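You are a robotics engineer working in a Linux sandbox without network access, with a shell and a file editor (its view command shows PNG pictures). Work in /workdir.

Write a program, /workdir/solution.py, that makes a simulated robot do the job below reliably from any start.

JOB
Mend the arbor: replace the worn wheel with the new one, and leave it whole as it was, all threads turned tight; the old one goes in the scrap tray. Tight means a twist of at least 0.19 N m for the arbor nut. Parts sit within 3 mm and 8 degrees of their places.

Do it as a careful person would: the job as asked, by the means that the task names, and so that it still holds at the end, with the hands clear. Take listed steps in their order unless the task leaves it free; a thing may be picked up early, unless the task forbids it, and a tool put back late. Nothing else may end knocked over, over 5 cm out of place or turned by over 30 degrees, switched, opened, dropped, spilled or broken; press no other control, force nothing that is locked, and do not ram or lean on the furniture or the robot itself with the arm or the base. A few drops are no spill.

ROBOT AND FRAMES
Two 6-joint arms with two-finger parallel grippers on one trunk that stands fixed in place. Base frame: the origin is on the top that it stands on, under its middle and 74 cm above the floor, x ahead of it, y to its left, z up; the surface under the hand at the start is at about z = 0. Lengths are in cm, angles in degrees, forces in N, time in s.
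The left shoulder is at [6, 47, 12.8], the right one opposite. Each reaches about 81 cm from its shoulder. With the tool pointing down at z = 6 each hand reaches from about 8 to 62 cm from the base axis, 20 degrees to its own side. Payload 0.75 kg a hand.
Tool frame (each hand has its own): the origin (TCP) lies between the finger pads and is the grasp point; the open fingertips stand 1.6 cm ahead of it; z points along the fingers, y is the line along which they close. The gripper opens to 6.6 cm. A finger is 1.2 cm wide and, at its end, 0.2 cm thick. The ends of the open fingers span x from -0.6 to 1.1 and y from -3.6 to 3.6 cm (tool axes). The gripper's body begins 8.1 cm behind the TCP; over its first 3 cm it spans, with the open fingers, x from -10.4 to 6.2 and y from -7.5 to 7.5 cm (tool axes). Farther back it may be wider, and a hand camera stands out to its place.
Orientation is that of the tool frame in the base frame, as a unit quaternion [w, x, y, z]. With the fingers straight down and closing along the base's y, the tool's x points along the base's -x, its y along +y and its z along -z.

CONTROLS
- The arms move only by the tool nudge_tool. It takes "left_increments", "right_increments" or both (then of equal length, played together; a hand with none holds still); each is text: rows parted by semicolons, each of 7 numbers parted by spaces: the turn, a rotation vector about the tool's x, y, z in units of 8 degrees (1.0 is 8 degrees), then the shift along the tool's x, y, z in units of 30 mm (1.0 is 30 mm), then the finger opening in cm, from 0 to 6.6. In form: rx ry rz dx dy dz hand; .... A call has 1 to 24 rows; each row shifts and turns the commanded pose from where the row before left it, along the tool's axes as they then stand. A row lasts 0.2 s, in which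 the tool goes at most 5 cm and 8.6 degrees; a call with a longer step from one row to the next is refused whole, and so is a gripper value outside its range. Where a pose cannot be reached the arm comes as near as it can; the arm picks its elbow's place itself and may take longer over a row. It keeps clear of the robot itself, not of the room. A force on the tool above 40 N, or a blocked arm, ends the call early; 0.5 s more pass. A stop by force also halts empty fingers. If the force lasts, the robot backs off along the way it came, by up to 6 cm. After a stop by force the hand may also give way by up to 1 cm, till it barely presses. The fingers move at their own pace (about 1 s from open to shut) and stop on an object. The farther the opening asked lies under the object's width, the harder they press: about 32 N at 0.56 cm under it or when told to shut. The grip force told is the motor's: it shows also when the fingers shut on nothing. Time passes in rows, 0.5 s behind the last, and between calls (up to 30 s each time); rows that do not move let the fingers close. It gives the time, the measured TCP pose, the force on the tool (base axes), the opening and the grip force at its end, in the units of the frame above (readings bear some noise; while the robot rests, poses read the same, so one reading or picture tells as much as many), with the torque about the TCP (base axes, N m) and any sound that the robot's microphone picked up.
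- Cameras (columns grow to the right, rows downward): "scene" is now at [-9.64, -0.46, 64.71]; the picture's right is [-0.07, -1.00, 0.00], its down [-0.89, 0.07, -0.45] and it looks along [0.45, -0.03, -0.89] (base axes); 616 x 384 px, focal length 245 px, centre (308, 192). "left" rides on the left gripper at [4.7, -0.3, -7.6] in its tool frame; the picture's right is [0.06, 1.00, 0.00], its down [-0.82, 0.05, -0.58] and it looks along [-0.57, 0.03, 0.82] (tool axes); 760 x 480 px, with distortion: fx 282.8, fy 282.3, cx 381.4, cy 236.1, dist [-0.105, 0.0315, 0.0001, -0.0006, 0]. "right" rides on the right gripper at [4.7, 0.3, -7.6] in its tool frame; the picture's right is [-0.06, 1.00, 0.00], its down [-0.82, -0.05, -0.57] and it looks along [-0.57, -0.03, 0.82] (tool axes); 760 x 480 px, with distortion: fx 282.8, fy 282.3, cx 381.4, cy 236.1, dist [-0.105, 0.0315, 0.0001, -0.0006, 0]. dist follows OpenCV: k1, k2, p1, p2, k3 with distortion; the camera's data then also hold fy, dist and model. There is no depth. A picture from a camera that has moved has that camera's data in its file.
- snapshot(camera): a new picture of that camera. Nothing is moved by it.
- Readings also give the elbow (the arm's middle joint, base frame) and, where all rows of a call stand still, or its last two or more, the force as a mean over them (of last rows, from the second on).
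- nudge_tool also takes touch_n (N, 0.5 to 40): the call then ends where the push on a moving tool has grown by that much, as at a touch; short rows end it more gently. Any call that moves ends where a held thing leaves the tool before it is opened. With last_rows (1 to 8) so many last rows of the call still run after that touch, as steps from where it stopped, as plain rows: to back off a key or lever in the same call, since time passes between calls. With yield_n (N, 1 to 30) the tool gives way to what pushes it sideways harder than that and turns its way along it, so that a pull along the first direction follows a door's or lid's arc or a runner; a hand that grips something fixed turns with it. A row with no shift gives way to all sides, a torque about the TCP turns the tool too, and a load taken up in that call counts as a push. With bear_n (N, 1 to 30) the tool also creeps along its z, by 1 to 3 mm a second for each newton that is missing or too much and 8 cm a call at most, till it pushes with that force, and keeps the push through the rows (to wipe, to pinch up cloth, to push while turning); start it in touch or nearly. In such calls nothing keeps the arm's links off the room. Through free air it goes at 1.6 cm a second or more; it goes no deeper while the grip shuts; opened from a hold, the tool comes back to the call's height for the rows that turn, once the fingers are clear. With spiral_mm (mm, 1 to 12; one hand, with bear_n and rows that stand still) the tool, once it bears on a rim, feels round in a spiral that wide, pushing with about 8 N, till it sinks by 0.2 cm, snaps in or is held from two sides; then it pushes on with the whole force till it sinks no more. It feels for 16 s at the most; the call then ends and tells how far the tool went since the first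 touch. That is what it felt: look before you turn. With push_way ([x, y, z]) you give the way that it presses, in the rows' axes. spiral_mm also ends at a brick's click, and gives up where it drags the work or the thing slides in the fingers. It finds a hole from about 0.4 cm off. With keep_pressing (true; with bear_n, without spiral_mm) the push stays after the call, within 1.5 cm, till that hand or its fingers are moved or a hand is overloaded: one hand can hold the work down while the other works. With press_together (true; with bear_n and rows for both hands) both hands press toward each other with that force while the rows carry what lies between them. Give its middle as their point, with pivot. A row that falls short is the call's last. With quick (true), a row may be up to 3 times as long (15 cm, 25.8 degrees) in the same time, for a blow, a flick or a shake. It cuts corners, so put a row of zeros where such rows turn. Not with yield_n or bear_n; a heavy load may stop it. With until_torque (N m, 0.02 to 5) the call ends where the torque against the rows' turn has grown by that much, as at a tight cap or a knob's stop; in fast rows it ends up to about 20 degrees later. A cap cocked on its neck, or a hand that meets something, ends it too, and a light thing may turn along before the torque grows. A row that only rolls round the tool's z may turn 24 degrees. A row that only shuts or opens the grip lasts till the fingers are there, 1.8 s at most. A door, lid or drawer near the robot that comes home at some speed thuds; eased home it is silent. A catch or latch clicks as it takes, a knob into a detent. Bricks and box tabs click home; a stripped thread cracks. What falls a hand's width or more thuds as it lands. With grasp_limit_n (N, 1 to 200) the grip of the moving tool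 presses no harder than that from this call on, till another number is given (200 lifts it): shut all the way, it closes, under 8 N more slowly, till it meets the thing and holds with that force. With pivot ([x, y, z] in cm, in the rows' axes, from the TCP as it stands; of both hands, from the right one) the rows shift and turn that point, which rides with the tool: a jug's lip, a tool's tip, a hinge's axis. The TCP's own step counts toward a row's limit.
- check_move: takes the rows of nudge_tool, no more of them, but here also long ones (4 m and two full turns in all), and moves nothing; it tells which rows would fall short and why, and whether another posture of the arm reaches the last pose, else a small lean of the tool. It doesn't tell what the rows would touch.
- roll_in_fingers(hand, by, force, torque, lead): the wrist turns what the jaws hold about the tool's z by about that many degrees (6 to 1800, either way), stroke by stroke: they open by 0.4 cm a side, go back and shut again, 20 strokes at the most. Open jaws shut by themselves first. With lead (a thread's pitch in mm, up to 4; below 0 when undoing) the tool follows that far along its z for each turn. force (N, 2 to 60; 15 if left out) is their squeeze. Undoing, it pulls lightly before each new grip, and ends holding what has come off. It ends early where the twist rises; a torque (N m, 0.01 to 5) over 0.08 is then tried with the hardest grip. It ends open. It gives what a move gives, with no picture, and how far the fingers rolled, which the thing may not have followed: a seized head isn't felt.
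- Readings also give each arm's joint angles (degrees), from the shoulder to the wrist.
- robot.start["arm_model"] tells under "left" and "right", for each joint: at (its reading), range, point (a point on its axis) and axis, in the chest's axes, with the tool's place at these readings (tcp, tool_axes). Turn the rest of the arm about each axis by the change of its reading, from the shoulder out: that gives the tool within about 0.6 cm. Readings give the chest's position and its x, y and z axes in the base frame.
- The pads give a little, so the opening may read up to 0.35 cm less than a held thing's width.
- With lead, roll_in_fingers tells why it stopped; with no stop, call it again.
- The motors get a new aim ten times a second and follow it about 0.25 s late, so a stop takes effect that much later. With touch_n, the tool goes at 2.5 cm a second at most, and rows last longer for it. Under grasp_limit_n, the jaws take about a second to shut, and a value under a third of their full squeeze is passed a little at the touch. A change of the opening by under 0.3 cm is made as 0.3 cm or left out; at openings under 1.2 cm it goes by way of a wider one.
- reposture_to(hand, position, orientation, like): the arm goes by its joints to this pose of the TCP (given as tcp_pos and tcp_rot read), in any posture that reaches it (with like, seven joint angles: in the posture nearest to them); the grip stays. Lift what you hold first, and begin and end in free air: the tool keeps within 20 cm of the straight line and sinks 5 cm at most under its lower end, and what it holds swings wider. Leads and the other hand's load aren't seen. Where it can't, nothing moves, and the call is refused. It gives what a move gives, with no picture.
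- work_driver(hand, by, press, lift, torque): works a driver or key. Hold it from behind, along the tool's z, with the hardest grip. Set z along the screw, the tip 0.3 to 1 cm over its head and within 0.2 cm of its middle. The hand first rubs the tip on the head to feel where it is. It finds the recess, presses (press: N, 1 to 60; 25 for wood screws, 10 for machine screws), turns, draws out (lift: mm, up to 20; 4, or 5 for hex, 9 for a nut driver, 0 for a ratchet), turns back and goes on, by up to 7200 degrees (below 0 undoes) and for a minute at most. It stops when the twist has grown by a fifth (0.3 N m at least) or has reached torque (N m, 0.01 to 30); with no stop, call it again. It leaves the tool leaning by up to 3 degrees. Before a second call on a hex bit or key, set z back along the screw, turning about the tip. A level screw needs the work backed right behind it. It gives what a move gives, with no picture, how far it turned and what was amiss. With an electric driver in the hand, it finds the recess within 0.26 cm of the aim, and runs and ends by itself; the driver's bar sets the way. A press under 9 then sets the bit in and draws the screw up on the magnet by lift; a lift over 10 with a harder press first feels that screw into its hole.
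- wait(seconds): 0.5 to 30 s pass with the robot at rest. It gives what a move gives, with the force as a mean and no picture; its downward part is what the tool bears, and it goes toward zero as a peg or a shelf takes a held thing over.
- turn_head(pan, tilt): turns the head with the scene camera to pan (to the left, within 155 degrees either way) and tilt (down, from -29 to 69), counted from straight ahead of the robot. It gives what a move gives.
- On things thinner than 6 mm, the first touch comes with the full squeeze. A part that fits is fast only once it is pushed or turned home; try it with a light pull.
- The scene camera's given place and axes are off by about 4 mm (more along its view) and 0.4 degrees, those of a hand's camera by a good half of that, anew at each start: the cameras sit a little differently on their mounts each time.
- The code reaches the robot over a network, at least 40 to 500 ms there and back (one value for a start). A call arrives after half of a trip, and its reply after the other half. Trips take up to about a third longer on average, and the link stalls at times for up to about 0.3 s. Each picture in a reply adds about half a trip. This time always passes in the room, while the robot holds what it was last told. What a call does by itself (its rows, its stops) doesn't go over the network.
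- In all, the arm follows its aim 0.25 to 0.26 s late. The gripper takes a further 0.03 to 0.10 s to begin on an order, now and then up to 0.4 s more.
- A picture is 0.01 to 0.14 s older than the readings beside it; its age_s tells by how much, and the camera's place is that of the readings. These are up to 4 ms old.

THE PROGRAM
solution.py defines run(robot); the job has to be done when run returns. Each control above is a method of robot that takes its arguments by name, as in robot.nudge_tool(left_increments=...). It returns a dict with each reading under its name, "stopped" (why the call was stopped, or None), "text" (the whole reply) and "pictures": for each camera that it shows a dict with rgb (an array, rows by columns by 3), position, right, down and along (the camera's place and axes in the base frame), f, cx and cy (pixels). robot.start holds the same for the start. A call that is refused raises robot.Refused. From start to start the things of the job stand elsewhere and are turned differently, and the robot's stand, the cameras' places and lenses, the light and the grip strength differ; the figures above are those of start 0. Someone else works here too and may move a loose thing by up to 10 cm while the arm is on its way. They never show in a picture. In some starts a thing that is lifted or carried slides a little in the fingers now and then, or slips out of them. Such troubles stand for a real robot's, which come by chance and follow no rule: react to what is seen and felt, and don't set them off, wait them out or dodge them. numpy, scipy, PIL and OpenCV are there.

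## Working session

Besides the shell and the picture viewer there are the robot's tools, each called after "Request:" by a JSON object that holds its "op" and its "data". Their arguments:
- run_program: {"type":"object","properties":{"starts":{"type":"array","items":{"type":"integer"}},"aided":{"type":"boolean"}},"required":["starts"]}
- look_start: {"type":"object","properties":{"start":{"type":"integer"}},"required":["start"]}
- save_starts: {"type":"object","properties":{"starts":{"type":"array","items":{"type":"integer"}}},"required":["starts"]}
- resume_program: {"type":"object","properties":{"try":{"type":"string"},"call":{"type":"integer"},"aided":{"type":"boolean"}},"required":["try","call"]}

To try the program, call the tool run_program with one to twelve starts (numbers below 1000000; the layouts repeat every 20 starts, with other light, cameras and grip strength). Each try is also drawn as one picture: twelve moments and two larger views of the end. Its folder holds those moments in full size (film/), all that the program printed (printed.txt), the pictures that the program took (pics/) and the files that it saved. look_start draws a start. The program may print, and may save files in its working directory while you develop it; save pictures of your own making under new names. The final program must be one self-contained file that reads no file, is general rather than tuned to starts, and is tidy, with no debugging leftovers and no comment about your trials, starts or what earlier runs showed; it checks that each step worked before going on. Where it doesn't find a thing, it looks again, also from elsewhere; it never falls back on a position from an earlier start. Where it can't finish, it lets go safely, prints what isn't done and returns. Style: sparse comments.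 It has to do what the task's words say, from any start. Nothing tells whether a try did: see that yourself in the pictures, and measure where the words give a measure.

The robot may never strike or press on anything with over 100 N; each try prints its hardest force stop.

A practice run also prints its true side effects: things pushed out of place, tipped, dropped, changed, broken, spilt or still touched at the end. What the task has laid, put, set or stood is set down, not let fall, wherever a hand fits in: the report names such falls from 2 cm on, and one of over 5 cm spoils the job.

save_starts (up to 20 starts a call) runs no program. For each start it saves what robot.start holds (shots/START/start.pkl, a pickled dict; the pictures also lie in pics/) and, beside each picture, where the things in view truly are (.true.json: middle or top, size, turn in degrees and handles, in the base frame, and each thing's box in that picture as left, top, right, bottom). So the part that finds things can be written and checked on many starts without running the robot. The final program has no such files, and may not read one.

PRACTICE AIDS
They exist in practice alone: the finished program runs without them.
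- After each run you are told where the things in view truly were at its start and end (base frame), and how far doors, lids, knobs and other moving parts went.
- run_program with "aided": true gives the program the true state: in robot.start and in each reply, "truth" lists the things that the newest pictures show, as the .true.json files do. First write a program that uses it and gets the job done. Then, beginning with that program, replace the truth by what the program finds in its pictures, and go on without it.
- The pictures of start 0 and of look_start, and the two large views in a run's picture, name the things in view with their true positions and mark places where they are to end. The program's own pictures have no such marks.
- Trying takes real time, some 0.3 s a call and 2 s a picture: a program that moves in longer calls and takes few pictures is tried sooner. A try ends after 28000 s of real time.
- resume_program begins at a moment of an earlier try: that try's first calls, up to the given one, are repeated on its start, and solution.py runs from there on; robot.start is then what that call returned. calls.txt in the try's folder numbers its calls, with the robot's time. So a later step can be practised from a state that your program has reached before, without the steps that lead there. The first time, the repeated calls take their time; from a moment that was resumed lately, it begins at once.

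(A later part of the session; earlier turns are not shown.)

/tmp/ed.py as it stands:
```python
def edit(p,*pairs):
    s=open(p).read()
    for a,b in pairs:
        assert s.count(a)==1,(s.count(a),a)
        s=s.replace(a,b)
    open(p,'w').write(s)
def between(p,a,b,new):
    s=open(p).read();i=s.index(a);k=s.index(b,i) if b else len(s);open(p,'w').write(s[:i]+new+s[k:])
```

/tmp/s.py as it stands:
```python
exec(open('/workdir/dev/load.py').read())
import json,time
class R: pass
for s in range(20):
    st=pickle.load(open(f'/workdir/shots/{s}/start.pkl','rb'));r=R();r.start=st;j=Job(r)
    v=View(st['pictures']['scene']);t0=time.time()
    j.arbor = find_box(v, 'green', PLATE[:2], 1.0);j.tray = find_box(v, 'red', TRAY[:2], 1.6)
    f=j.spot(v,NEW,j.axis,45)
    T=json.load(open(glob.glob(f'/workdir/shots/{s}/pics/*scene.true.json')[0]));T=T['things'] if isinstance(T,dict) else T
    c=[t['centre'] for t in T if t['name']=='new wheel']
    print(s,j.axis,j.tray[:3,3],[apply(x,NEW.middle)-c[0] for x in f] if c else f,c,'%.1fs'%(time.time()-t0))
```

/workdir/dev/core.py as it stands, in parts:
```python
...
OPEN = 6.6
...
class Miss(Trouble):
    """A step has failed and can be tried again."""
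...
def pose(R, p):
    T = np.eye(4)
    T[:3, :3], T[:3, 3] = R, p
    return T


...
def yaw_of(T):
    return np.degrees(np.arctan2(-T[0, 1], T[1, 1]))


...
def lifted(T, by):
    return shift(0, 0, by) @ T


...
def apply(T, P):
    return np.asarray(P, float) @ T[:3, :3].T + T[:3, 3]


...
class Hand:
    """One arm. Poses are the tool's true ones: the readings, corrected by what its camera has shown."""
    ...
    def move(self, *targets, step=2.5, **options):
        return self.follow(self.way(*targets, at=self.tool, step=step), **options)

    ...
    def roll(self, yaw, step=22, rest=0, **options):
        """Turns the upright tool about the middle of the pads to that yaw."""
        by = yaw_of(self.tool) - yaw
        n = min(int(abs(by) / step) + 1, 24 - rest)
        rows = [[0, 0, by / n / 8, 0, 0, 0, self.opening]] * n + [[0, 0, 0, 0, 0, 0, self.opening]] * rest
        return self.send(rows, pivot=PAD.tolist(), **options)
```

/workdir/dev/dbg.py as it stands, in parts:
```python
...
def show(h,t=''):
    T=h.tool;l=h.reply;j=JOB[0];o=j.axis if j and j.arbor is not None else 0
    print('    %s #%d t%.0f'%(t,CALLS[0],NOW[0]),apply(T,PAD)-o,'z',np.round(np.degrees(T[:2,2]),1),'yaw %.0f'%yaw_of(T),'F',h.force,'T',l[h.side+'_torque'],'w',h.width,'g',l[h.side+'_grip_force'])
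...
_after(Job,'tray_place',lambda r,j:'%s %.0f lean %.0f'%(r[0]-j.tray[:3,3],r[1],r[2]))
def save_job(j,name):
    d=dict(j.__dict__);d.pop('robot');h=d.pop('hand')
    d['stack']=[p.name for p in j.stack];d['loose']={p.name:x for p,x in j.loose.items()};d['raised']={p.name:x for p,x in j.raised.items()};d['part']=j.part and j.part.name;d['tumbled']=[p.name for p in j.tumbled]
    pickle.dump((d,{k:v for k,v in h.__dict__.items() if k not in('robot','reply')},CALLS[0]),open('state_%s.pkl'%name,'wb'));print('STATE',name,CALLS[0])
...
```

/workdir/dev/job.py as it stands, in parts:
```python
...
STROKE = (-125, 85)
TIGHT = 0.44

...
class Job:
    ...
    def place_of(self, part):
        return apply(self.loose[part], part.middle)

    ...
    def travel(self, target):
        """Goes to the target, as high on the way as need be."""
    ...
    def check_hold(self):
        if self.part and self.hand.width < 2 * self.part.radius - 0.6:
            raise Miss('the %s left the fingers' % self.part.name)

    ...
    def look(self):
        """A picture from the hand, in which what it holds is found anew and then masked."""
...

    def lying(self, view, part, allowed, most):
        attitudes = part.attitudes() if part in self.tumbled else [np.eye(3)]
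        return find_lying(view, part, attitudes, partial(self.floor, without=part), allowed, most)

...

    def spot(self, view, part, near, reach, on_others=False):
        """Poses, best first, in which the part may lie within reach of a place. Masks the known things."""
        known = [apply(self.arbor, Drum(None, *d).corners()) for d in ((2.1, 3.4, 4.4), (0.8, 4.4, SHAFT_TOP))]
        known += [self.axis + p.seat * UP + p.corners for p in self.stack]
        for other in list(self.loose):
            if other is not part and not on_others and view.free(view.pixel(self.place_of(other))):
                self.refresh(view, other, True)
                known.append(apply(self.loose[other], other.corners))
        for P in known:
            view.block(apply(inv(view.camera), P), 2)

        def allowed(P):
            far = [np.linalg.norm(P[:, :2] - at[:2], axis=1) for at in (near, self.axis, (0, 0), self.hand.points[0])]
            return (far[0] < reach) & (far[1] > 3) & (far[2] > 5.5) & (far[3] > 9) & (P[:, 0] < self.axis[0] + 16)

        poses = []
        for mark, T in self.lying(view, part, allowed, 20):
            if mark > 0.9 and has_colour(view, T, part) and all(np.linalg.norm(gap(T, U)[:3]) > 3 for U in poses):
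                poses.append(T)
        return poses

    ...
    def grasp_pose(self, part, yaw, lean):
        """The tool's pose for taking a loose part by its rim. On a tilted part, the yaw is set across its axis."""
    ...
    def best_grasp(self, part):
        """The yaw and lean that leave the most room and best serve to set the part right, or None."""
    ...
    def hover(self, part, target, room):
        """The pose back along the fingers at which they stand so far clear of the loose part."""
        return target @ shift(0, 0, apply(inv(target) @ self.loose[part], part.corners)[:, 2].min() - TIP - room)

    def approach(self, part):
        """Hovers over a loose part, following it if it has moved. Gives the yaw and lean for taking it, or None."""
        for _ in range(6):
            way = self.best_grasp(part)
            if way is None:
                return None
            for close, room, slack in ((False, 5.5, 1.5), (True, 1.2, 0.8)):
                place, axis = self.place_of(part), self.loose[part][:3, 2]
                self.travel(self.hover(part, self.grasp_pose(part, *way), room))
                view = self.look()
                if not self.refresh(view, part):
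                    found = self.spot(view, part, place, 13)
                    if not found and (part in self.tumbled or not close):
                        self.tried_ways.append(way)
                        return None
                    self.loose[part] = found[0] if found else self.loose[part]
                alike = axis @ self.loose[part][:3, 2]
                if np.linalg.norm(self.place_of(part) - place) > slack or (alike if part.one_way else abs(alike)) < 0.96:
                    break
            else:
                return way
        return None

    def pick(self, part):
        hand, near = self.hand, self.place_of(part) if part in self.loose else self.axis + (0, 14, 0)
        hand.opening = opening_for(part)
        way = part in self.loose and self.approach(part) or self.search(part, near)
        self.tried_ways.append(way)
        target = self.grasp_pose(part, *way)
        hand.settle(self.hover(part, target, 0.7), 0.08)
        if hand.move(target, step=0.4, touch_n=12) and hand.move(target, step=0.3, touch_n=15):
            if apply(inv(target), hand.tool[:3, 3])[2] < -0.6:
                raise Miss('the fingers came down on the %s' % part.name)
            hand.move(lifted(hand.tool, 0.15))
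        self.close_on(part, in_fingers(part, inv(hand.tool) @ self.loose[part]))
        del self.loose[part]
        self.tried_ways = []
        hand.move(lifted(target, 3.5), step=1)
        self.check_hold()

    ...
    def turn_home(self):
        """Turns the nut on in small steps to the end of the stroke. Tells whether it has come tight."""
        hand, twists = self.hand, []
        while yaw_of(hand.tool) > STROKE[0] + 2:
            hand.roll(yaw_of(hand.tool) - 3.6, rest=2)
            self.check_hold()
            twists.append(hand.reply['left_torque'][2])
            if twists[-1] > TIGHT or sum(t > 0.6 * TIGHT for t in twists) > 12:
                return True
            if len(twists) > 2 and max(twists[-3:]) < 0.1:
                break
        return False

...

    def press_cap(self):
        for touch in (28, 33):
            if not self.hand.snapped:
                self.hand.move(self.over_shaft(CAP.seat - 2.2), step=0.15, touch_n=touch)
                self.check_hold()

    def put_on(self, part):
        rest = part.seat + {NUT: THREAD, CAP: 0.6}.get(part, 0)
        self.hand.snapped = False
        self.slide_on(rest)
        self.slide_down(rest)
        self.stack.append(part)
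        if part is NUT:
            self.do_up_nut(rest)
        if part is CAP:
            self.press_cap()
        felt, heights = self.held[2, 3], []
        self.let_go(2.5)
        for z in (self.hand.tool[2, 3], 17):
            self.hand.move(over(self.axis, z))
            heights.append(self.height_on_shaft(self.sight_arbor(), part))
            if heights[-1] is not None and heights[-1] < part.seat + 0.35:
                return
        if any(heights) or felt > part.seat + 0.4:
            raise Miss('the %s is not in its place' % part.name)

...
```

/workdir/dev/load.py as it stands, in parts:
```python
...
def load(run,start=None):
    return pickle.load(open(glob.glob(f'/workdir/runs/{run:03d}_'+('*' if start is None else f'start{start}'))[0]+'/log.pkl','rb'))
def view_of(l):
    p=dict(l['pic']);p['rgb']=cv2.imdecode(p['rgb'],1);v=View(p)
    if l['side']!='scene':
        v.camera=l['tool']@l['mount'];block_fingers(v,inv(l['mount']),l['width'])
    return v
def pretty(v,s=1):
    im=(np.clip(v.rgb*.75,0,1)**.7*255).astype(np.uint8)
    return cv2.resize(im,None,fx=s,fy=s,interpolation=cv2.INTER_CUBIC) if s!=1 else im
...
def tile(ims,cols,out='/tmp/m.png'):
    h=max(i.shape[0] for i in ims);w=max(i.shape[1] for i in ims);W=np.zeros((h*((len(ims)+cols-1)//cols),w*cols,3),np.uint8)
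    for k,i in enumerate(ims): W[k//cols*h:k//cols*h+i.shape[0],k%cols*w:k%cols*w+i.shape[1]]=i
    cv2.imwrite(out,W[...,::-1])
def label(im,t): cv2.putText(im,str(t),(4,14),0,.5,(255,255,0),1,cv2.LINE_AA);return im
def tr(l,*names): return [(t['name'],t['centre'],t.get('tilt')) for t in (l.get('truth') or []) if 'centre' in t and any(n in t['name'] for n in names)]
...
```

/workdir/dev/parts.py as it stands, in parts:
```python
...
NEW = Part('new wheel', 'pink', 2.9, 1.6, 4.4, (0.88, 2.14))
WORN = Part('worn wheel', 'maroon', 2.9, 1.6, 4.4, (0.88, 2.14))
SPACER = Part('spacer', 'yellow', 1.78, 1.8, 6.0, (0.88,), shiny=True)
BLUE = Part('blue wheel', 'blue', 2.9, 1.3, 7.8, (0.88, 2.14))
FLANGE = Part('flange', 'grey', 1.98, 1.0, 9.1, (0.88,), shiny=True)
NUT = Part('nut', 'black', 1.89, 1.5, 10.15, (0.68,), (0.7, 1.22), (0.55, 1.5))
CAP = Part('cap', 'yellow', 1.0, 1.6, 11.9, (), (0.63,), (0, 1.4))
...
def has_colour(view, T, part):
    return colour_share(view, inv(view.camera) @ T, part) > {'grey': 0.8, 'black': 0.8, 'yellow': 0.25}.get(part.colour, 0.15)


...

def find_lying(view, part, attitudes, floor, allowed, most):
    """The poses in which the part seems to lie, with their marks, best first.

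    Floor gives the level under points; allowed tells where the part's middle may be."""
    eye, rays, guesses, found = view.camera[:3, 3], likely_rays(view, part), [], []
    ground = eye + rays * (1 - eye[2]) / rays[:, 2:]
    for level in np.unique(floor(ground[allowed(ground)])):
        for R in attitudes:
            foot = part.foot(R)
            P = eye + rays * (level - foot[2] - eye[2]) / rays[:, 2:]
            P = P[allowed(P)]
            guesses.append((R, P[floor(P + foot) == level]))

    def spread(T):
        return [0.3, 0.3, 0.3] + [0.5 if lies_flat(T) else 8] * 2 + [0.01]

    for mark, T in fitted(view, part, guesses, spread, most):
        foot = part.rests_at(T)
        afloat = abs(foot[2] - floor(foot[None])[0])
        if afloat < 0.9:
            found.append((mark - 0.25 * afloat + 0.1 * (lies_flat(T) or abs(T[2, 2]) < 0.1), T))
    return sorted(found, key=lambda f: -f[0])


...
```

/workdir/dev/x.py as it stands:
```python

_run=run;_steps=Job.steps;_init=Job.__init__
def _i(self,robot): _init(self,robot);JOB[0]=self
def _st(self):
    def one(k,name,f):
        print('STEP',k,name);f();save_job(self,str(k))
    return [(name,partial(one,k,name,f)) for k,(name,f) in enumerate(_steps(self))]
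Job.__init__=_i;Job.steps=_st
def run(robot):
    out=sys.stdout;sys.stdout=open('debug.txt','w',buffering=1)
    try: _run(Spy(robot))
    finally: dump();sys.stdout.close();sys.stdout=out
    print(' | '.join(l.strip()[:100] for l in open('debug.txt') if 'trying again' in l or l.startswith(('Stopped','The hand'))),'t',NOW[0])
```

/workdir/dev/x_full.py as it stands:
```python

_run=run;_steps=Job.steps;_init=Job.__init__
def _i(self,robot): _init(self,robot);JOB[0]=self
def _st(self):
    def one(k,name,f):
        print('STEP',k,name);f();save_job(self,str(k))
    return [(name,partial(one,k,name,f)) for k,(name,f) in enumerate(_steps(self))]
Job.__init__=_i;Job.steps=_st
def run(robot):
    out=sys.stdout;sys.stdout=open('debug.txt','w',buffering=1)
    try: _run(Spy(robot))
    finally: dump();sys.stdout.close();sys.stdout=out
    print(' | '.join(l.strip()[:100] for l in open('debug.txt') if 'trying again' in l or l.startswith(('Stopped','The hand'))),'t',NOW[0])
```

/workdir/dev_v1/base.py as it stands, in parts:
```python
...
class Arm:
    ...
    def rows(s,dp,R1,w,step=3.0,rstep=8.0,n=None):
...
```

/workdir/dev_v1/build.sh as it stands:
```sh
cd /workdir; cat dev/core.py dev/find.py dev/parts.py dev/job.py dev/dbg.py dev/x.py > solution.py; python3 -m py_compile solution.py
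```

```bash
cd /workdir && cat > /tmp/e.py <<'E'
exec(open('dev/ed.py').read())
between('dev/job.py','    def lying(self','    def spot(','''    def lying(self, view, part, allowed, most, last=None):
        attitudes = part.attitudes() if part in self.tumbled else [np.eye(3)]
        return find_lying(view, part, attitudes, partial(self.floor, without=part), allowed, most, last)

    def refresh(self, view, part, doubtful=False):
        """Tells whether the loose part is seen where it is thought to lie, and corrects its pose."""
        near, tumbled = self.place_of(part), part in self.tumbled
        for mark, T in self.lying(view, part, lambda P: np.linalg.norm((P - near)[:, :2], axis=1) < 2.5,
                                  *((8, self.loose[part]) if tumbled else (1,))):
            if mark > 1.0 and has_colour(view, T, part) if tumbled or doubtful else mark > 0.8:
                self.loose[part] = T
                return True
        return False

''')
between('dev/job.py','    def approach(self','    def pick(','''    def approach(self, part):
        """Hovers over a loose part, following it if it has moved. Gives the yaw and lean for taking it, or None."""
        rechecked = False
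        for _ in range(6):
            way = self.best_grasp(part)
            if way is None:
                return None
            for close, room, slack in ((False, 5.5, 1.5), (True, 1.2, 0.8)):
                place, axis = self.place_of(part), self.loose[part][:3, 2]
                self.travel(self.hover(part, self.grasp_pose(part, *way), room))
                view = self.look()
                if not self.refresh(view, part):
                    found = self.spot(view, part, place, 13)
                    if found:
                        self.loose[part] = found[0]
                    elif close and not rechecked:
                        rechecked = True
                        break
                    elif part in self.tumbled or not close:
                        self.tried_ways.append(way)
                        return None
                alike = axis @ self.loose[part][:3, 2]
                if np.linalg.norm(self.place_of(part) - place) > slack or (alike if part.one_way else abs(alike)) < 0.96:
                    break
            else:
                return way
        return None

''')
between('dev/job.py','    def press_cap(self','    def put_on(','''    def press_cap(self):
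        hand = self.hand
        for _ in range(16):
            if hand.snapped or hand.force[2] > 30:
                return
            hand.move(lifted(hand.tool, -0.2))
            self.check_hold()

''')
edit('dev/job.py',('hand.roll(yaw_of(hand.tool) - 3.6, rest=2)','hand.roll(yaw_of(hand.tool) - (2 if twists and twists[-1] > 0.6 * TIGHT else 3.6), rest=2)'),
('sum(t > 0.6 * TIGHT for t in twists) > 12','sum(t > 0.6 * TIGHT for t in twists) > 20'),
('TIGHT = 0.44','TIGHT = 0.42'))
edit('dev/parts.py',('def find_lying(view, part, attitudes, floor, allowed, most):','def find_lying(view, part, attitudes, floor, allowed, most, last=None):'),
('''    Floor gives the level under points; allowed tells where the part's middle may be."""''','''    Floor gives the level under points; allowed tells where the part's middle may be; last is its latest known pose."""'''),
('''
    def spread(T):
''','''    if last is not None:
        guesses.append((last[:3, :3], apply(last, part.middle) + np.mgrid[-0.6:0.61:0.08, -0.6:0.61:0.08, -0.3:0.31:0.15].reshape(3, -1).T))

    def spread(T):
'''))
edit('dev/dbg.py',("def save_job(","""_roll=Hand.roll
def _r(self,yaw,step=22,rest=0,**k):
    r=_roll(self,yaw,step,rest,**k)
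    if rest: print('      twist %.0f %.2f'%(yaw_of(self.tool),self.reply['left_torque'][2]))
    return r
Hand.roll=_r
def save_job("""))
open('dev/x_drop.py','w').write(open('dev/x_full.py').read()+'''
import random
ARM=[False];DONE=set();_send=Hand.send;_travel=Job.travel;_run2=run
def _sd(self,rows,**o):
    if ARM[0] and len(rows)>4:
        ARM[0]=False;k=random.randint(2,len(rows)-2);rows=[np.array(r) for r in rows[:k+2]]
        self.opening=min(self.width+1.5,OPEN)
        for r in rows[k-1:]: r[6]=self.opening
        _send(self,rows,**o);self.slack=np.zeros(6);self.width=0
        print('DROP',JOB[0].part.name);show(self);raise Miss('dropped the %s'%JOB[0].part.name)
    return _send(self,rows,**o)
def _tr(self,target):
    key=(self.part,NEW in self.stack)
    if self.part and key not in DONE:
        DONE.add(key);ARM[0]=random.random()<PDROP.get(self.part,0)
    try: return _travel(self,target)
    finally: ARM[0]=False
PDROP={CAP:.7,NUT:.7,FLANGE:.4,SPACER:.4,BLUE:.2,WORN:.4,NEW:.3}
Hand.send=_sd;Job.travel=_tr
def run(robot):
    random.seed(str(robot.start['left_tcp_pos']));_run2(robot)
''')
E
python3 /tmp/e.py; cp dev/x_drop.py dev/x.py; sh dev/build.sh
```

```text
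(no output)
```

Request:
{"op": "run_program", "data": {"starts": [40,41,42,44,47,49,50,53], "aided": true}}

```text
start 40: the program ran to its end; ended at 832 s after 409 calls; force stops 0; side effects: none; picture: runs/024_start40/film.png
truly, at the start (base frame, cm): new wheel middle [9.7, 16.3, 0.8], turned 22.0 degrees; blue wheel middle [22.0, 10.0, 8.5], turned -90.0 degrees; arbor flange middle [22.0, 10.0, 9.6], turned -90.0 degrees; arbor nut middle [22.0, 10.0, 10.9], turned -90.0 degrees; thread cap middle [22.0, 10.0, 12.7], turned -90.0 degrees; worn wheel middle [22.0, 10.0, 5.2], turned -90.0 degrees; scrap tray top [22.0, -10.0, 0.4], turned -90.0 degrees; scrap tray middle [22.0, -10.0, 1.4], turned -90.0 degrees; leaflet middle [54.9, 2.7, 13.3], turned -80.0 degrees
truly, at the end (base frame, cm): arbor flange middle [22.0, 10.0, 3.9], turned -90.0 degrees; new wheel middle [11.3, 23.4, 0.8], turned 20.0 degrees; blue wheel middle [22.0, 10.0, 8.5], turned -90.0 degrees; arbor flange middle [10.0, 18.5, 0.5], turned -89.0 degrees; arbor nut middle [18.3, 29.6, 0.8], turned -40.0 degrees; thread cap middle [20.3, 24.5, 0.8], turned -29.0 degrees; worn wheel middle [22.0, 9.9, 5.2], turned -90.0 degrees; scrap tray top [22.0, -10.0, 0.4], turned -90.0 degrees; scrap tray middle [22.0, -10.0, 1.4], turned -90.0 degrees; leaflet middle [54.9, 2.7, 13.3], turned -80.0 degrees
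dropped the cap; trying again | dropped the nut; trying again | something lies under the nut; trying again | dropped the flange; trying again | the flange left the fingers; trying again | the fingers did not close on the flange; trying again | the fingers did not close on the flange; trying again | the fingers did not close on the flange; trying again | the fingers did not close on the flange; trying again | the fingers did not close on the flange; trying again | the fingers did not close on the flange; trying again | Stopped: the flange could not be moved. Not done: take the flange off; take the blue wheel off; take t 832.1

start 41: the program ran to its end; ended at 1562 s after 899 calls; force stops 0; side effects: none; picture: runs/024_start41/film.png
truly, at the start (base frame, cm): new wheel middle [20.2, 21.8, 0.8], turned 167.0 degrees; wheel spacer middle [22.0, 5.0, 6.9], turned -90.0 degrees; blue wheel middle [22.0, 5.0, 8.5], turned -90.0 degrees; arbor flange middle [22.0, 5.0, 9.6], turned -90.0 degrees; arbor nut middle [22.0, 5.0, 10.9], turned -90.0 degrees; thread cap middle [22.0, 5.0, 12.7], turned -90.0 degrees; worn wheel middle [22.0, 5.0, 5.2], turned -90.0 degrees; scrap tray top [22.0, -15.0, 0.4], turned -90.0 degrees; scrap tray middle [22.0, -15.0, 1.4], turned -90.0 degrees; leaflet middle [49.2, 4.9, 13.3], turned -89.0 degrees
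truly, at the end (base frame, cm): arbor flange middle [22.0, 5.0, 3.9], turned -92.0 degrees; new wheel middle [22.0, 5.0, 5.2], turned -178.0 degrees; wheel spacer middle [22.0, 5.0, 6.9], turned 105.0 degrees; blue wheel middle [22.0, 5.0, 8.5], turned -86.0 degrees; arbor flange middle [22.1, 5.0, 9.6], turned -90.0 degrees; arbor nut middle [22.0, 5.0, 10.9], turned 179.0 degrees; thread cap middle [16.9, 16.2, 0.8], turned -151.0 degrees; worn wheel middle [22.4, -15.3, 1.2], turned 72.0 degrees; scrap tray top [22.0, -15.0, 0.4], turned -90.0 degrees; leaflet middle [49.2, 4.9, 13.3], turned -89.0 degrees; scrap tray middle [22.0, -15.0, 1.4], turned -90.0 degrees
dropped the cap; trying again | dropped the spacer; trying again | the fingers did not close on the spacer; trying again | the fingers did not close on the spacer; trying again | the fingers did not close on the spacer; trying again | the fingers did not close on the spacer; trying again | the fingers did not close on the spacer; trying again | dropped the worn wheel; trying again | dropped the spacer; trying again | dropped the cap; trying again | Stopped: the cap can not be set right. Not done: put the cap on. t 1561.8

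start 42: the program ran to its end; ended at 1456 s after 710 calls; force stops 0; side effects: none; picture: runs/024_start42/film.png
truly, at the start (base frame, cm): new wheel middle [10.3, 13.9, 0.8], turned 102.0 degrees; blue wheel middle [27.0, 5.0, 8.5], turned -90.0 degrees; arbor flange middle [27.0, 5.0, 9.6], turned -90.0 degrees; arbor nut middle [27.0, 5.0, 10.9], turned -90.0 degrees; thread cap middle [27.0, 5.0, 12.7], turned -90.0 degrees; worn wheel middle [27.0, 5.0, 5.2], turned -90.0 degrees; scrap tray top [27.0, -15.0, 0.4], turned -90.0 degrees; scrap tray middle [27.0, -15.0, 1.4], turned -90.0 degrees; leaflet middle [49.0, 22.9, 13.3], turned -75.0 degrees
truly, at the end (base frame, cm): arbor flange middle [27.0, 5.0, 3.9], turned -90.0 degrees; new wheel middle [27.0, 5.0, 5.2], turned 122.0 degrees; wheel spacer middle [27.0, 4.9, 6.9], turned 0.0 degrees; blue wheel middle [27.0, 5.0, 8.5], turned -75.0 degrees; arbor flange middle [27.0, 5.0, 9.6], turned -165.0 degrees; arbor nut middle [27.0, 5.0, 10.9], turned 178.0 degrees; thread cap middle [27.0, 5.0, 12.7], turned 63.0 degrees; worn wheel middle [27.6, -15.1, 1.2], turned 177.0 degrees; scrap tray top [27.0, -15.0, 0.4], turned -90.0 degrees; leaflet middle [49.5, 22.9, 13.3], turned -76.0 degrees; scrap tray middle [27.0, -15.0, 1.4], turned -90.0 degrees
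dropped the cap; trying again | dropped the nut; trying again | dropped the spacer; trying again | dropped the new wheel; trying again | dropped the flange; trying again | the nut has slid in the fingers; trying again t 1456.4

start 44: the program ran to its end; ended at 1102 s after 629 calls; force stops 0; side effects: none; picture: runs/024_start44/film.png
truly, at the start (base frame, cm): new wheel middle [18.6, 9.1, 0.8], turned 9.0 degrees; blue wheel middle [27.0, 5.0, 8.5], turned -90.0 degrees; arbor flange middle [27.0, 5.0, 9.6], turned -90.0 degrees; arbor nut middle [27.0, 5.0, 10.9], turned -90.0 degrees; thread cap middle [27.0, 5.0, 12.7], turned -90.0 degrees; worn wheel middle [27.0, 5.0, 5.2], turned -90.0 degrees; scrap tray top [27.0, -15.0, 0.4], turned -90.0 degrees; scrap tray middle [27.0, -15.0, 1.4], turned -90.0 degrees; leaflet middle [47.8, 9.7, 13.3], turned -81.0 degrees
truly, at the end (base frame, cm): arbor flange middle [27.0, 5.0, 3.9], turned -90.0 degrees; new wheel middle [27.0, 5.0, 5.2], turned 10.0 degrees; wheel spacer middle [27.0, 5.0, 6.9], turned -91.0 degrees; blue wheel middle [27.0, 5.0, 8.5], turned -168.0 degrees; arbor flange middle [27.0, 4.9, 9.6], turned -106.0 degrees; arbor nut middle [27.0, 5.0, 10.9], turned 180.0 degrees; thread cap middle [27.0, 5.0, 12.7], turned 72.0 degrees; worn wheel middle [27.3, -15.0, 1.2], turned 179.0 degrees; scrap tray top [27.0, -15.0, 0.4], turned -90.0 degrees; leaflet middle [49.5, 9.3, 13.3], turned -85.0 degrees; scrap tray middle [27.0, -15.0, 1.4], turned -90.0 degrees
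dropped the cap; trying again | dropped the blue wheel; trying again | dropped the cap; trying again t 1101.4

start 47: the program ran to its end; ended at 1229 s after 742 calls; force stops 0; side effects: none; picture: runs/024_start47/film.png
truly, at the start (base frame, cm): new wheel middle [19.2, 20.2, 0.8], turned -112.0 degrees; blue wheel middle [22.0, 10.0, 8.5], turned -90.0 degrees; arbor flange middle [22.0, 10.0, 9.6], turned -90.0 degrees; arbor nut middle [22.0, 10.0, 10.9], turned -90.0 degrees; thread cap middle [22.0, 10.0, 12.7], turned -90.0 degrees; worn wheel middle [22.0, 10.0, 5.2], turned -90.0 degrees; scrap tray top [22.0, -10.0, 0.4], turned -90.0 degrees; scrap tray middle [22.0, -10.0, 1.4], turned -90.0 degrees; leaflet middle [53.1, 23.6, 13.3], turned -101.0 degrees
truly, at the end (base frame, cm): new wheel middle [22.0, 10.0, 5.2], turned 170.0 degrees; blue wheel middle [22.0, 10.0, 8.5], turned -165.0 degrees; arbor flange middle [22.0, 10.1, 9.6], turned -90.0 degrees; arbor nut middle [22.0, 10.0, 10.9], turned -67.0 degrees; thread cap middle [22.0, 10.0, 12.7], turned -51.0 degrees; worn wheel middle [22.9, -10.6, 1.2], turned -167.0 degrees; scrap tray top [22.0, -10.3, 0.4], turned -90.0 degrees; leaflet middle [53.1, 23.6, 13.3], turned -101.0 degrees; scrap tray middle [22.0, -10.3, 1.4], turned -90.0 degrees
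dropped the cap; trying again | dropped the nut; trying again | dropped the blue wheel; trying again | dropped the worn wheel; trying again | dropped the nut; trying again t 1229.1

start 49: the program ran to its end; ended at 1396 s after 791 calls; force stops 0; side effects: none; picture: runs/024_start49/film.png
truly, at the start (base frame, cm): new wheel middle [36.6, 6.8, 0.8], turned 58.0 degrees; blue wheel middle [27.0, 5.0, 8.5], turned -90.0 degrees; arbor flange middle [27.0, 5.0, 9.6], turned -90.0 degrees; arbor nut middle [27.0, 5.0, 10.9], turned -90.0 degrees; thread cap middle [27.0, 5.0, 12.7], turned -90.0 degrees; worn wheel middle [27.0, 5.0, 5.2], turned -90.0 degrees; scrap tray top [27.0, -15.0, 0.4], turned -90.0 degrees; scrap tray middle [27.0, -15.0, 1.4], turned -90.0 degrees; leaflet middle [57.9, 5.9, 13.3], turned -99.0 degrees
truly, at the end (base frame, cm): arbor flange middle [27.0, 5.0, 3.9], turned -90.0 degrees; new wheel middle [27.0, 4.9, 5.2], turned 57.0 degrees; wheel spacer middle [27.0, 4.9, 6.9], turned -91.0 degrees; blue wheel middle [27.0, 5.0, 8.5], turned -91.0 degrees; arbor flange middle [27.0, 5.0, 9.6], turned -91.0 degrees; arbor nut middle [27.0, 5.0, 10.9], turned -107.0 degrees; thread cap middle [27.0, 5.0, 12.7], turned -64.0 degrees; worn wheel middle [27.8, -14.6, 1.2], turned -119.0 degrees; scrap tray top [27.0, -15.0, 0.4], turned -90.0 degrees; scrap tray middle [27.0, -15.0, 1.4], turned -90.0 degrees; leaflet middle [57.9, 5.9, 13.3], turned -99.0 degrees
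dropped the cap; trying again | dropped the nut; trying again | dropped the spacer; trying again | dropped the worn wheel; trying again | the fingers came down on the worn wheel; trying again | the fingers came down on the worn wheel; trying again | the nut has slid in the fingers; trying again | the nut has slid in the fingers; trying again t 1396.2

start 50: the program ran to its end; ended at 1096 s after 597 calls; force stops 0; side effects: none; picture: runs/024_start50/film.png
truly, at the start (base frame, cm): new wheel middle [16.9, 32.1, 0.8], turned -9.0 degrees; blue wheel middle [22.0, 5.0, 8.5], turned -90.0 degrees; arbor flange middle [22.0, 5.0, 9.6], turned -90.0 degrees; arbor nut middle [22.0, 5.0, 10.9], turned -90.0 degrees; thread cap middle [22.0, 5.0, 12.7], turned -90.0 degrees; worn wheel middle [22.0, 5.0, 5.2], turned -90.0 degrees; scrap tray top [22.0, -15.0, 0.4], turned -90.0 degrees; leaflet middle [47.2, 8.5, 13.3], turned -96.0 degrees; scrap tray middle [22.0, -15.0, 1.4], turned -90.0 degrees
truly, at the end (base frame, cm): new wheel middle [22.0, 5.0, 5.2], turned -81.0 degrees; blue wheel middle [22.0, 5.0, 8.5], turned -90.0 degrees; arbor flange middle [22.0, 5.0, 9.6], turned -105.0 degrees; arbor nut middle [22.0, 5.0, 10.9], turned 112.0 degrees; thread cap middle [22.0, 5.0, 12.7], turned -16.0 degrees; worn wheel middle [22.7, -14.2, 1.2], turned 172.0 degrees; scrap tray top [22.0, -15.0, 0.4], turned -90.0 degrees; leaflet middle [47.2, 8.5, 13.3], turned -96.0 degrees; scrap tray middle [22.0, -15.0, 1.4], turned -90.0 degrees
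dropped the cap; trying again | dropped the nut; trying again | dropped the new wheel; trying again | the new wheel left the fingers; trying again | dropped the nut; trying again t 1096.2

start 53: the program ran to its end; ended at 1090 s after 575 calls; force stops 0; side effects: none; picture: runs/024_start53/film.png
truly, at the start (base frame, cm): new wheel middle [8.3, 11.4, 0.8], turned -48.0 degrees; blue wheel middle [22.0, 10.0, 8.5], turned -90.0 degrees; arbor flange middle [22.0, 10.0, 9.6], turned -90.0 degrees; arbor nut middle [22.0, 10.0, 10.9], turned -90.0 degrees; thread cap middle [22.0, 10.0, 12.7], turned -90.0 degrees; worn wheel middle [22.0, 10.0, 5.2], turned -90.0 degrees; scrap tray top [22.0, -10.0, 0.4], turned -90.0 degrees; scrap tray middle [22.0, -10.0, 1.4], turned -90.0 degrees; leaflet middle [50.5, 13.1, 13.3], turned -82.0 degrees
truly, at the end (base frame, cm): new wheel middle [22.0, 10.0, 5.2], turned -33.0 degrees; blue wheel middle [22.0, 10.0, 8.5], turned 128.0 degrees; arbor flange middle [22.0, 10.0, 9.6], turned -101.0 degrees; arbor nut middle [22.0, 10.0, 10.9], turned -158.0 degrees; thread cap middle [22.0, 10.0, 12.7], turned -91.0 degrees; worn wheel middle [22.5, -10.7, 1.2], turned -155.0 degrees; scrap tray top [22.0, -10.6, 0.4], turned -89.0 degrees; leaflet middle [50.5, 13.1, 13.3], turned -82.0 degrees; scrap tray middle [22.0, -10.6, 1.4], turned -89.0 degrees
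dropped the spacer; trying again | dropped the worn wheel; trying again | dropped the spacer; trying again | dropped the blue wheel; trying again | dropped the nut; trying again | the nut left the fingers; trying again t 1089.7
```

```bash
cd /workdir && awk '/STEP 3/,0' runs/024_start40/debug.txt | grep -v "^     #\|!! pick\|!! fetch\|sighted" | cut -c1-210 | head -90
```

```text
STEP 3 take the flange off
    reach_down flange #313 t596 [-0.07 -0.01 11.19] z [ 0.3 -0.1] yaw -0 F [ 0.2 -0.7  3.3] T [0.2, 0.0, -0.01] w 5.54 g 0.0
    close_on flange #314 t598 [-0.12 -0.01 11.17] z [ 0.  -0.3] yaw -0 F [-1.3  0.   3.4] T [0.13, 0.0, -0.03] w 3.9 g 29.1
    draw_off  #315 t601 [ 0.19  0.13 16.1 ] z [0.1 0.5] yaw -0 F [ 0.  -1.8 -5. ] T [-0.19, -0.07, -0.01] w 3.9 g 29.7
      free_place L75 [-17.5  13.    0. ] 0 lean 0
DROP flange
  !! set_down  dropped the flange
  !! park  dropped the flange
dropped the flange; trying again
      find_lying L76 new wheel 
      find_lying L76 cap 1.77 c0.79 [-1.36 14.7   0.62] t0/141
      find_lying L76 nut 1.81 c0.98 [-3.63 18.89  1.06] t0/-13
      find_lying L76 flange 1.94 c0.77 [-10.77  13.53   2.01] t33/-161 | 1.93 c0.76 [-10.7   13.41   1.84] t31/171 | 1.91 c0.77 [-10.76  13.47   2.02] t33/-173
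      find_lying L77 new wheel 
      find_lying L77 cap 1.90 c0.84 [-1.55 14.6   0.69] t0/-109
      find_lying L77 nut 1.43 c0.99 [-3.64 18.81  0.98] t0/-70
      find_lying L77 flange 1.77 c0.92 [-10.73  13.45   1.71] t19/150 | 1.72 c0.92 [-10.72  13.52   1.75] t17/178 | 1.71 c0.92 [-10.75  13.55   1.8 ] t14/-175
      best_grasp L77 flange [-30. -12.]
      find_lying L78 flange 1.74 c0.77 [-11.05  13.48   1.66] t8/136 | 1.62 c0.76 [-11.08  13.54   2.19] t48/154 | 1.61 c0.76 [-11.09  13.53   2.2 ] t48/153
      find_lying L78 new wheel 
      find_lying L78 cap 1.84 c0.85 [-1.58 14.52  0.69] t0/-36
      find_lying L78 flange 1.74 c0.77 [-11.05  13.48   1.66] t8/136 | 1.62 c0.76 [-11.08  13.54   2.19] t48/154 | 1.61 c0.76 [-11.09  13.53   2.2 ] t48/153
      best_grasp L78 flange [-35.   0.]
      find_lying L79 flange 1.39 c1.00 [-4.29 19.36  2.41] t16/18 | 1.38 c1.00 [-3.98 19.02  1.26] t18/90 | 1.35 c1.00 [-4.29 19.34  2.39] t16/24
      best_grasp L79 flange [18. 12.]
      find_lying L80 flange 1.72 c0.99 [-3.84 19.1   0.67] t11/47 | 1.65 c0.99 [-3.81 19.09  0.64] t11/79 | 1.63 c0.99 [-3.76 19.09  0.61] t14/135
      best_grasp L80 flange [47.  0.]
      find_lying L81 flange 1.78 c1.00 [-3.7  19.06  0.57] t2/103 | 1.49 c1.00 [-4.06 18.97  1.83] t0/40 | 1.46 c1.00 [-4.06 18.96  1.94] t16/-1
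      find_lying L82 flange 1.58 c1.00 [-3.84 19.05  0.77] t2/103 | 1.56 c1.00 [-3.89 19.01  0.82] t8/-179 | 1.55 c1.00 [-3.85 19.05  0.87] t5/50
    approach flange #332 t662 [-3.76 19.16  3.82] z [-0.2  0.2] yaw 47 F [0.3 0.  3.1] T [0.1, 0.1, 0.01] w 6.6 g 0.1
    search flange #332 t662 [-3.76 19.16  3.82] z [-0.2  0.2] yaw 47 F [0.3 0.  3.1] T [0.1, 0.1, 0.01] w 6.6 g 0.1
    recover flange #332 t662 [-3.76 19.16  3.82] z [-0.2  0.2] yaw 47 F [0.3 0.  3.1] T [0.1, 0.1, 0.01] w 6.6 g 0.1
      best_grasp L82 flange [-30.   0.]
      find_lying L83 flange 1.42 c1.00 [-3.76 18.96  0.56] t2/101 | 1.38 c1.00 [-4.06 19.09  1.33] t16/81 | 1.34 c1.00 [-4.32 19.36  2.35] t18/26
      find_lying L84 flange 1.17 c1.00 [-3.79 18.91  0.66] t12/176 | 1.16 c1.00 [-3.91 18.99  0.91] t11/100 | 1.09 c1.00 [-3.88 18.96  0.83] t11/112
    approach flange #336 t672 [-3.76 18.97  3.86] z [-0.2  0.2] yaw -30 F [ 0.5 -0.5  2.4] T [0.11, 0.09, 0.04] w 5.51 g 0.0
    close_on flange #338 t678 [-3.78 19.07  3.05] z [-0.4  0.4] yaw -3 F [ 1.2 -0.7  2.5] T [0.17, 0.01, -0.03] w 3.56 g 17.8
      >> #339 stopped in row 3 (left hand): the held thing left the tool; the commanded pose is now the measured one
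the flange left the fingers; trying again
      find_lying L85 cap 1.89 c0.84 [-1.53 14.85  0.64] t0/-173
      find_lying L85 nut 1.78 c0.98 [-3.64 19.96  1.03] t0/-66
      find_lying L85 flange 1.16 c0.89 [-3.69 -9.86  1.62] t39/-89 | 1.05 c0.82 [-10.38  13.64   1.21] t17/128 | 1.05 c0.90 [-10.51  13.6    0.6 ] t0/80
      best_grasp L85 flange [-89.   0.]
      find_lying L86 flange 1.01 c0.53 [ -3.7  -12.23   2.03] t92/81 | 0.99 c0.49 [ -3.81 -12.34   1.93] t90/93 | 0.96 c0.50 [ -3.81 -12.32   1.92] t92/98
      find_lying L86 flange 0.99 c0.49 [ -3.81 -12.34   1.93] t90/93 | 0.99 c0.56 [  0.76 -12.21   2.04] t92/82 | 0.99 c0.54 [  0.76 -12.25   1.99] t92/99
    approach flange #345 t701 [-3.33 -9.94 10.4 ] z [0.5 0.1] yaw -89 F [0.1 0.2 3.1] T [0.16, -0.03, 0.0] w 6.58 g 0.0
      best_grasp L86 flange [-52. -12.]
      find_lying L87 flange 1.62 c0.42 [-11.03  13.69   2.1 ] t52/123 | 1.40 c0.42 [-10.87  13.58   1.86] t42/135
      find_lying L87 nut 1.72 c1.00 [-3.91 19.77  1.15] t0/-74
      find_lying L87 flange 1.62 c0.42 [-11.03  13.69   2.1 ] t52/123 | 1.43 c0.90 [-12.23   8.57   0.79] t6/50 | 1.40 c0.42 [-10.87  13.58   1.86] t42/135
      best_grasp L87 flange [75. 12.]
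      find_lying L88 flange 2.00 c1.00 [-12.18   8.62   0.56] t6/49 | 1.99 c1.00 [-12.14   8.6    0.68] t9/130 | 1.99 c1.00 [-12.19   8.6    0.69] t8/52
      find_lying L89 flange 1.69 c1.00 [-12.24   8.56   0.68] t3/107 | 1.67 c1.00 [-12.25   8.55   0.73] t6/49 | 1.67 c1.00 [-12.25   8.56   0.7 ] t6/10
    approach flange #351 t735 [-12.36   9.05   4.04] z [ -3.2 -11.5] yaw 74 F [-0.2 -1.3  2.6] T [0.14, -0.02, -0.09] w 6.58 g 0.1
    search flange #351 t735 [-12.36   9.05   4.04] z [ -3.2 -11.5] yaw 74 F [-0.2 -1.3  2.6] T [0.14, -0.02, -0.09] w 6.58 g 0.1
    recover flange #351 t735 [-12.36   9.05   4.04] z [ -3.2 -11.5] yaw 74 F [-0.2 -1.3  2.6] T [0.14, -0.02, -0.09] w 6.58 g 0.1
      best_grasp L89 flange [90. 12.]
      find_lying L90 flange 2.03 c1.00 [-12.14   8.59   0.7 ] t10/139 | 2.02 c1.00 [-12.18   8.58   0.7 ] t9/91 | 2.00 c1.00 [-12.2    8.59   0.69] t10/52
      find_lying L91 flange 1.59 c1.00 [-12.29   8.6    0.78] t9/140 | 1.58 c1.00 [-12.29   8.63   0.63] t5/169 | 1.56 c1.00 [-12.34   8.59   0.82] t7/80
    approach flange #355 t743 [-12.23   9.21   4.17] z [ -0.1 -11.5] yaw 90 F [-0.3 -1.5  3.4] T [0.17, -0.03, -0.02] w 5.46 g 0.0
  !! close_on flange the fingers did not close on the flange
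the fingers did not close on the flange; trying again
    recover flange #362 t754 [-12.37   9.8    7.02] z [  0.2 -11.9] yaw 90 F [ 0.9 -1.  -4.2] T [-0.13, 0.03, -0.01] w 5.46 g 0.1
      best_grasp L91 flange [90. 12.]
      find_lying L92 flange 2.03 c1.00 [-12.17   8.59   0.7 ] t9/92 | 2.03 c1.00 [-12.13   8.59   0.73] t10/129 | 2.02 c1.00 [-12.19   8.59   0.68] t9/58
      find_lying L93 flange 1.54 c1.00 [-12.32   8.58   0.8 ] t7/56 | 1.52 c1.00 [-12.32   8.59   0.8 ] t7/40 | 1.50 c1.00 [-12.31   8.57   0.83] t6/98
    approach flange #366 t759 [-12.25   8.98   4.12] z [  0.  -11.9] yaw 90 F [-0.1 -1.   3.1] T [0.15, 0.06, 0.0] w 5.46 g 0.0
  !! close_on flange the fingers did not close on the flange
the fingers did not close on the flange; trying again
    recover flange #371 t767 [-12.34   9.57   7.43] z [ -0.1 -12. ] yaw 89 F [ 0.1 -0.5 -4.3] T [-0.14, -0.03, -0.02] w 5.46 g 0.1
      best_grasp L93 flange [75. 12.]
      find_lying L94 flange 2.04 c1.00 [-12.16   8.63   0.7 ] t8/92 | 2.02 c1.00 [-12.18   8.65   0.57] t7/56 | 2.02 c1.00 [-12.14   8.63   0.71] t9/129
      find_lying L95 flange 1.58 c1.00 [-12.25   8.6    0.65] t3/104 | 1.54 c1.00 [-12.27   8.59   0.72] t5/52 | 1.49 c1.00 [-12.28   8.6    0.68] t6/24
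    approach flange #375 t773 [-12.22   8.88   4.22] z [ -3.2 -11.5] yaw 75 F [0.8 0.  3.1] T [0.16, -0.02, -0.06] w 5.46 g 0.1
  !! close_on flange the fingers did not close on the flange
the fingers did not close on the flange; trying again
    recover flange #380 t781 [-11.99   9.49   7.35] z [ -3.3 -12.2] yaw 75 F [-0.4 -1.  -4.6] T [-0.15, 0.03, 0.04] w 5.46 g 0.0
      best_grasp L95 flange [-15.   0.]
      find_lying L96 flange 2.04 c1.00 [-12.21   8.59   0.69] t6/60 | 2.03 c1.00 [-12.11   8.58   0.44] t3/103 | 2.02 c1.00 [-12.17   8.57   0.6 ] t6/79
      find_lying L97 flange 1.60 c0.99 [-12.27   8.62   0.68] t5/42 | 1.56 c1.00 [-12.23   8.6    0.58] t4/64 | 1.54 c1.00 [-12.25   8.6    0.61] t6/61
    approach flange #384 t789 [-12.08   8.63   4.28] z [-0.1  0.2] yaw -15 F [ 0.4 -1.1  3. ] T [0.18, -0.05, 0.01] w 5.46 g 0.0
  !! close_on flange the fingers did not close on the flange
the fingers did not close on the flange; trying again
    recover flange #391 t799 [-12.27   8.84   7.4 ] z [0. 0.] yaw -15 F [-0.6  0.1 -4.8] T [-0.15, 0.02, -0.02] w 5.46 g 0.0
      best_grasp L97 flange [75. 12.]
      find_lying L98 flange 1.99 c1.00 [-12.14   8.61   0.66] t8/132 | 1.99 c1.00 [-12.19   8.61   0.69] t9/51 | 1.98 c1.00 [-12.17   8.6    0.7 ] t8/84
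      find_lying L99 flange 1.61 c1.00 [-12.26   8.61   0.66] t8/133 | 1.60 c1.00 [-12.27   8.62   0.65] t5/123 | 1.60 c1.00 [-12.31   8.62   0.75] t7/48
    approach flange #395 t807 [-12.06   9.04   4.43] z [ -3.  -11.5] yaw 75 F [-0.5 -0.5  2.8] T [0.15, -0.04, -0.04] w 5.46 g 0.1
  !! close_on flange the fingers did not close on the flange
the fingers did not close on the flange; trying again
```

```bash
cd /workdir && cat > /tmp/v.py <<'E'
exec(open('/workdir/dev/load.py').read())
import sys
L=load(int(sys.argv[1]),int(sys.argv[2]));names=sys.argv[3].split(',');idx=[int(a) for a in sys.argv[4:]]
ims=[label(pretty(view_of(L[i]))[:330,130:630].copy(),i) for i in idx]
A=next(l['A'] for l in L[::-1] if 'A' in l)[:3,3]
for i in idx: print(i,L[i]['tag'],[(n,(np.array(c)-A).round(1).tolist(),t) for n,c,t in tr(L[i],*names)])
tile(ims,3)
E
python3 /tmp/v.py 24 40 flange,nut,new 76 77 78 79 82 85 87 88 89; grep -n "close_on flange" -A1 runs/024_start40/debug.txt | cut -c1-160 | tail -12
```

```text
76 search flange [('new wheel', [-11.1, 13.3, 0.8], 0), ('arbor flange', [-12.4, 8.4, 0.5], 0), ('arbor nut', [-4.1, 18.6, 0.8], 0)]
77 search flange [('new wheel', [-11.1, 13.3, 0.8], 0), ('arbor flange', [-12.4, 8.4, 0.5], 0), ('arbor nut', [-4.1, 18.6, 0.8], 0)]
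78 approach flange [('arbor flange', [-0.4, -0.1, 3.9], 0), ('new wheel', [-11.1, 13.3, 0.8], 0), ('arbor flange', [-12.4, 8.4, 0.5], 0), ('arbor nut', [-4.1, 18.6, 0.8], 0)]
79 approach flange [('arbor flange', [-0.4, -0.1, 3.9], 0), ('new wheel', [-11.1, 13.3, 0.8], 0), ('arbor flange', [-12.4, 8.4, 0.5], 0), ('arbor nut', [-4.1, 18.6, 0.8], 0)]
82 approach flange [('new wheel', [-11.1, 13.3, 0.8], 0), ('arbor flange', [-12.4, 8.4, 0.5], 0), ('arbor nut', [-4.1, 18.6, 0.8], 0)]
85 search flange [('new wheel', [-11.1, 13.3, 0.8], 0), ('arbor flange', [-12.4, 8.4, 0.5], 0), ('arbor nut', [-4.1, 19.5, 0.8], 0)]
87 approach flange [('arbor flange', [-0.4, -0.1, 3.9], 0), ('new wheel', [-11.1, 13.3, 0.8], 0), ('arbor flange', [-12.4, 8.4, 0.5], 0), ('arbor nut', [-4.1, 19.5, 0.8], 0)]
88 approach flange [('arbor flange', [-0.4, -0.1, 3.9], 0), ('new wheel', [-11.1, 13.3, 0.8], 0), ('arbor flange', [-12.4, 8.4, 0.5], 0), ('arbor nut', [-4.1, 19.5, 0.8], 0)]
89 approach flange [('new wheel', [-11.1, 13.3, 0.8], 0), ('arbor flange', [-12.4, 8.4, 0.5], 0), ('arbor nut', [-4.1, 19.5, 0.8], 0)]
--
306:  !! close_on flange the fingers did not close on the flange
307-     #378 t779 [-12.21   8.85   3.27] z [ -3.1 -11.6] yaw 75 F [ 1.1 -1.9  2.2] T [0.19, 0.01, -0.08] w 3.17 g 0.1
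--
318:  !! close_on flange the fingers did not close on the flange
319-     #389 t797 [-12.34   8.78   3.49] z [-0. -0.] yaw -15 F [0.2 0.1 2.9] T [0.2, -0.02, -0.04] w 3.17 g 0.0
--
330:  !! close_on flange the fingers did not close on the flange
331-     #398 t813 [-12.18   8.9    3.06] z [ -3.4 -11.5] yaw 75 F [ 0.2 -0.4  2.8] T [0.16, 0.02, -0.05] w 3.17 g 0.0
--
342:  !! close_on flange the fingers did not close on the flange
343-     #407 t828 [-12.2    8.51   3.46] z [ 0.  -0.1] yaw 15 F [ 1.2 -3.9  0.7] T [0.2, -0.05, -0.04] w 3.17 g 0.1
```

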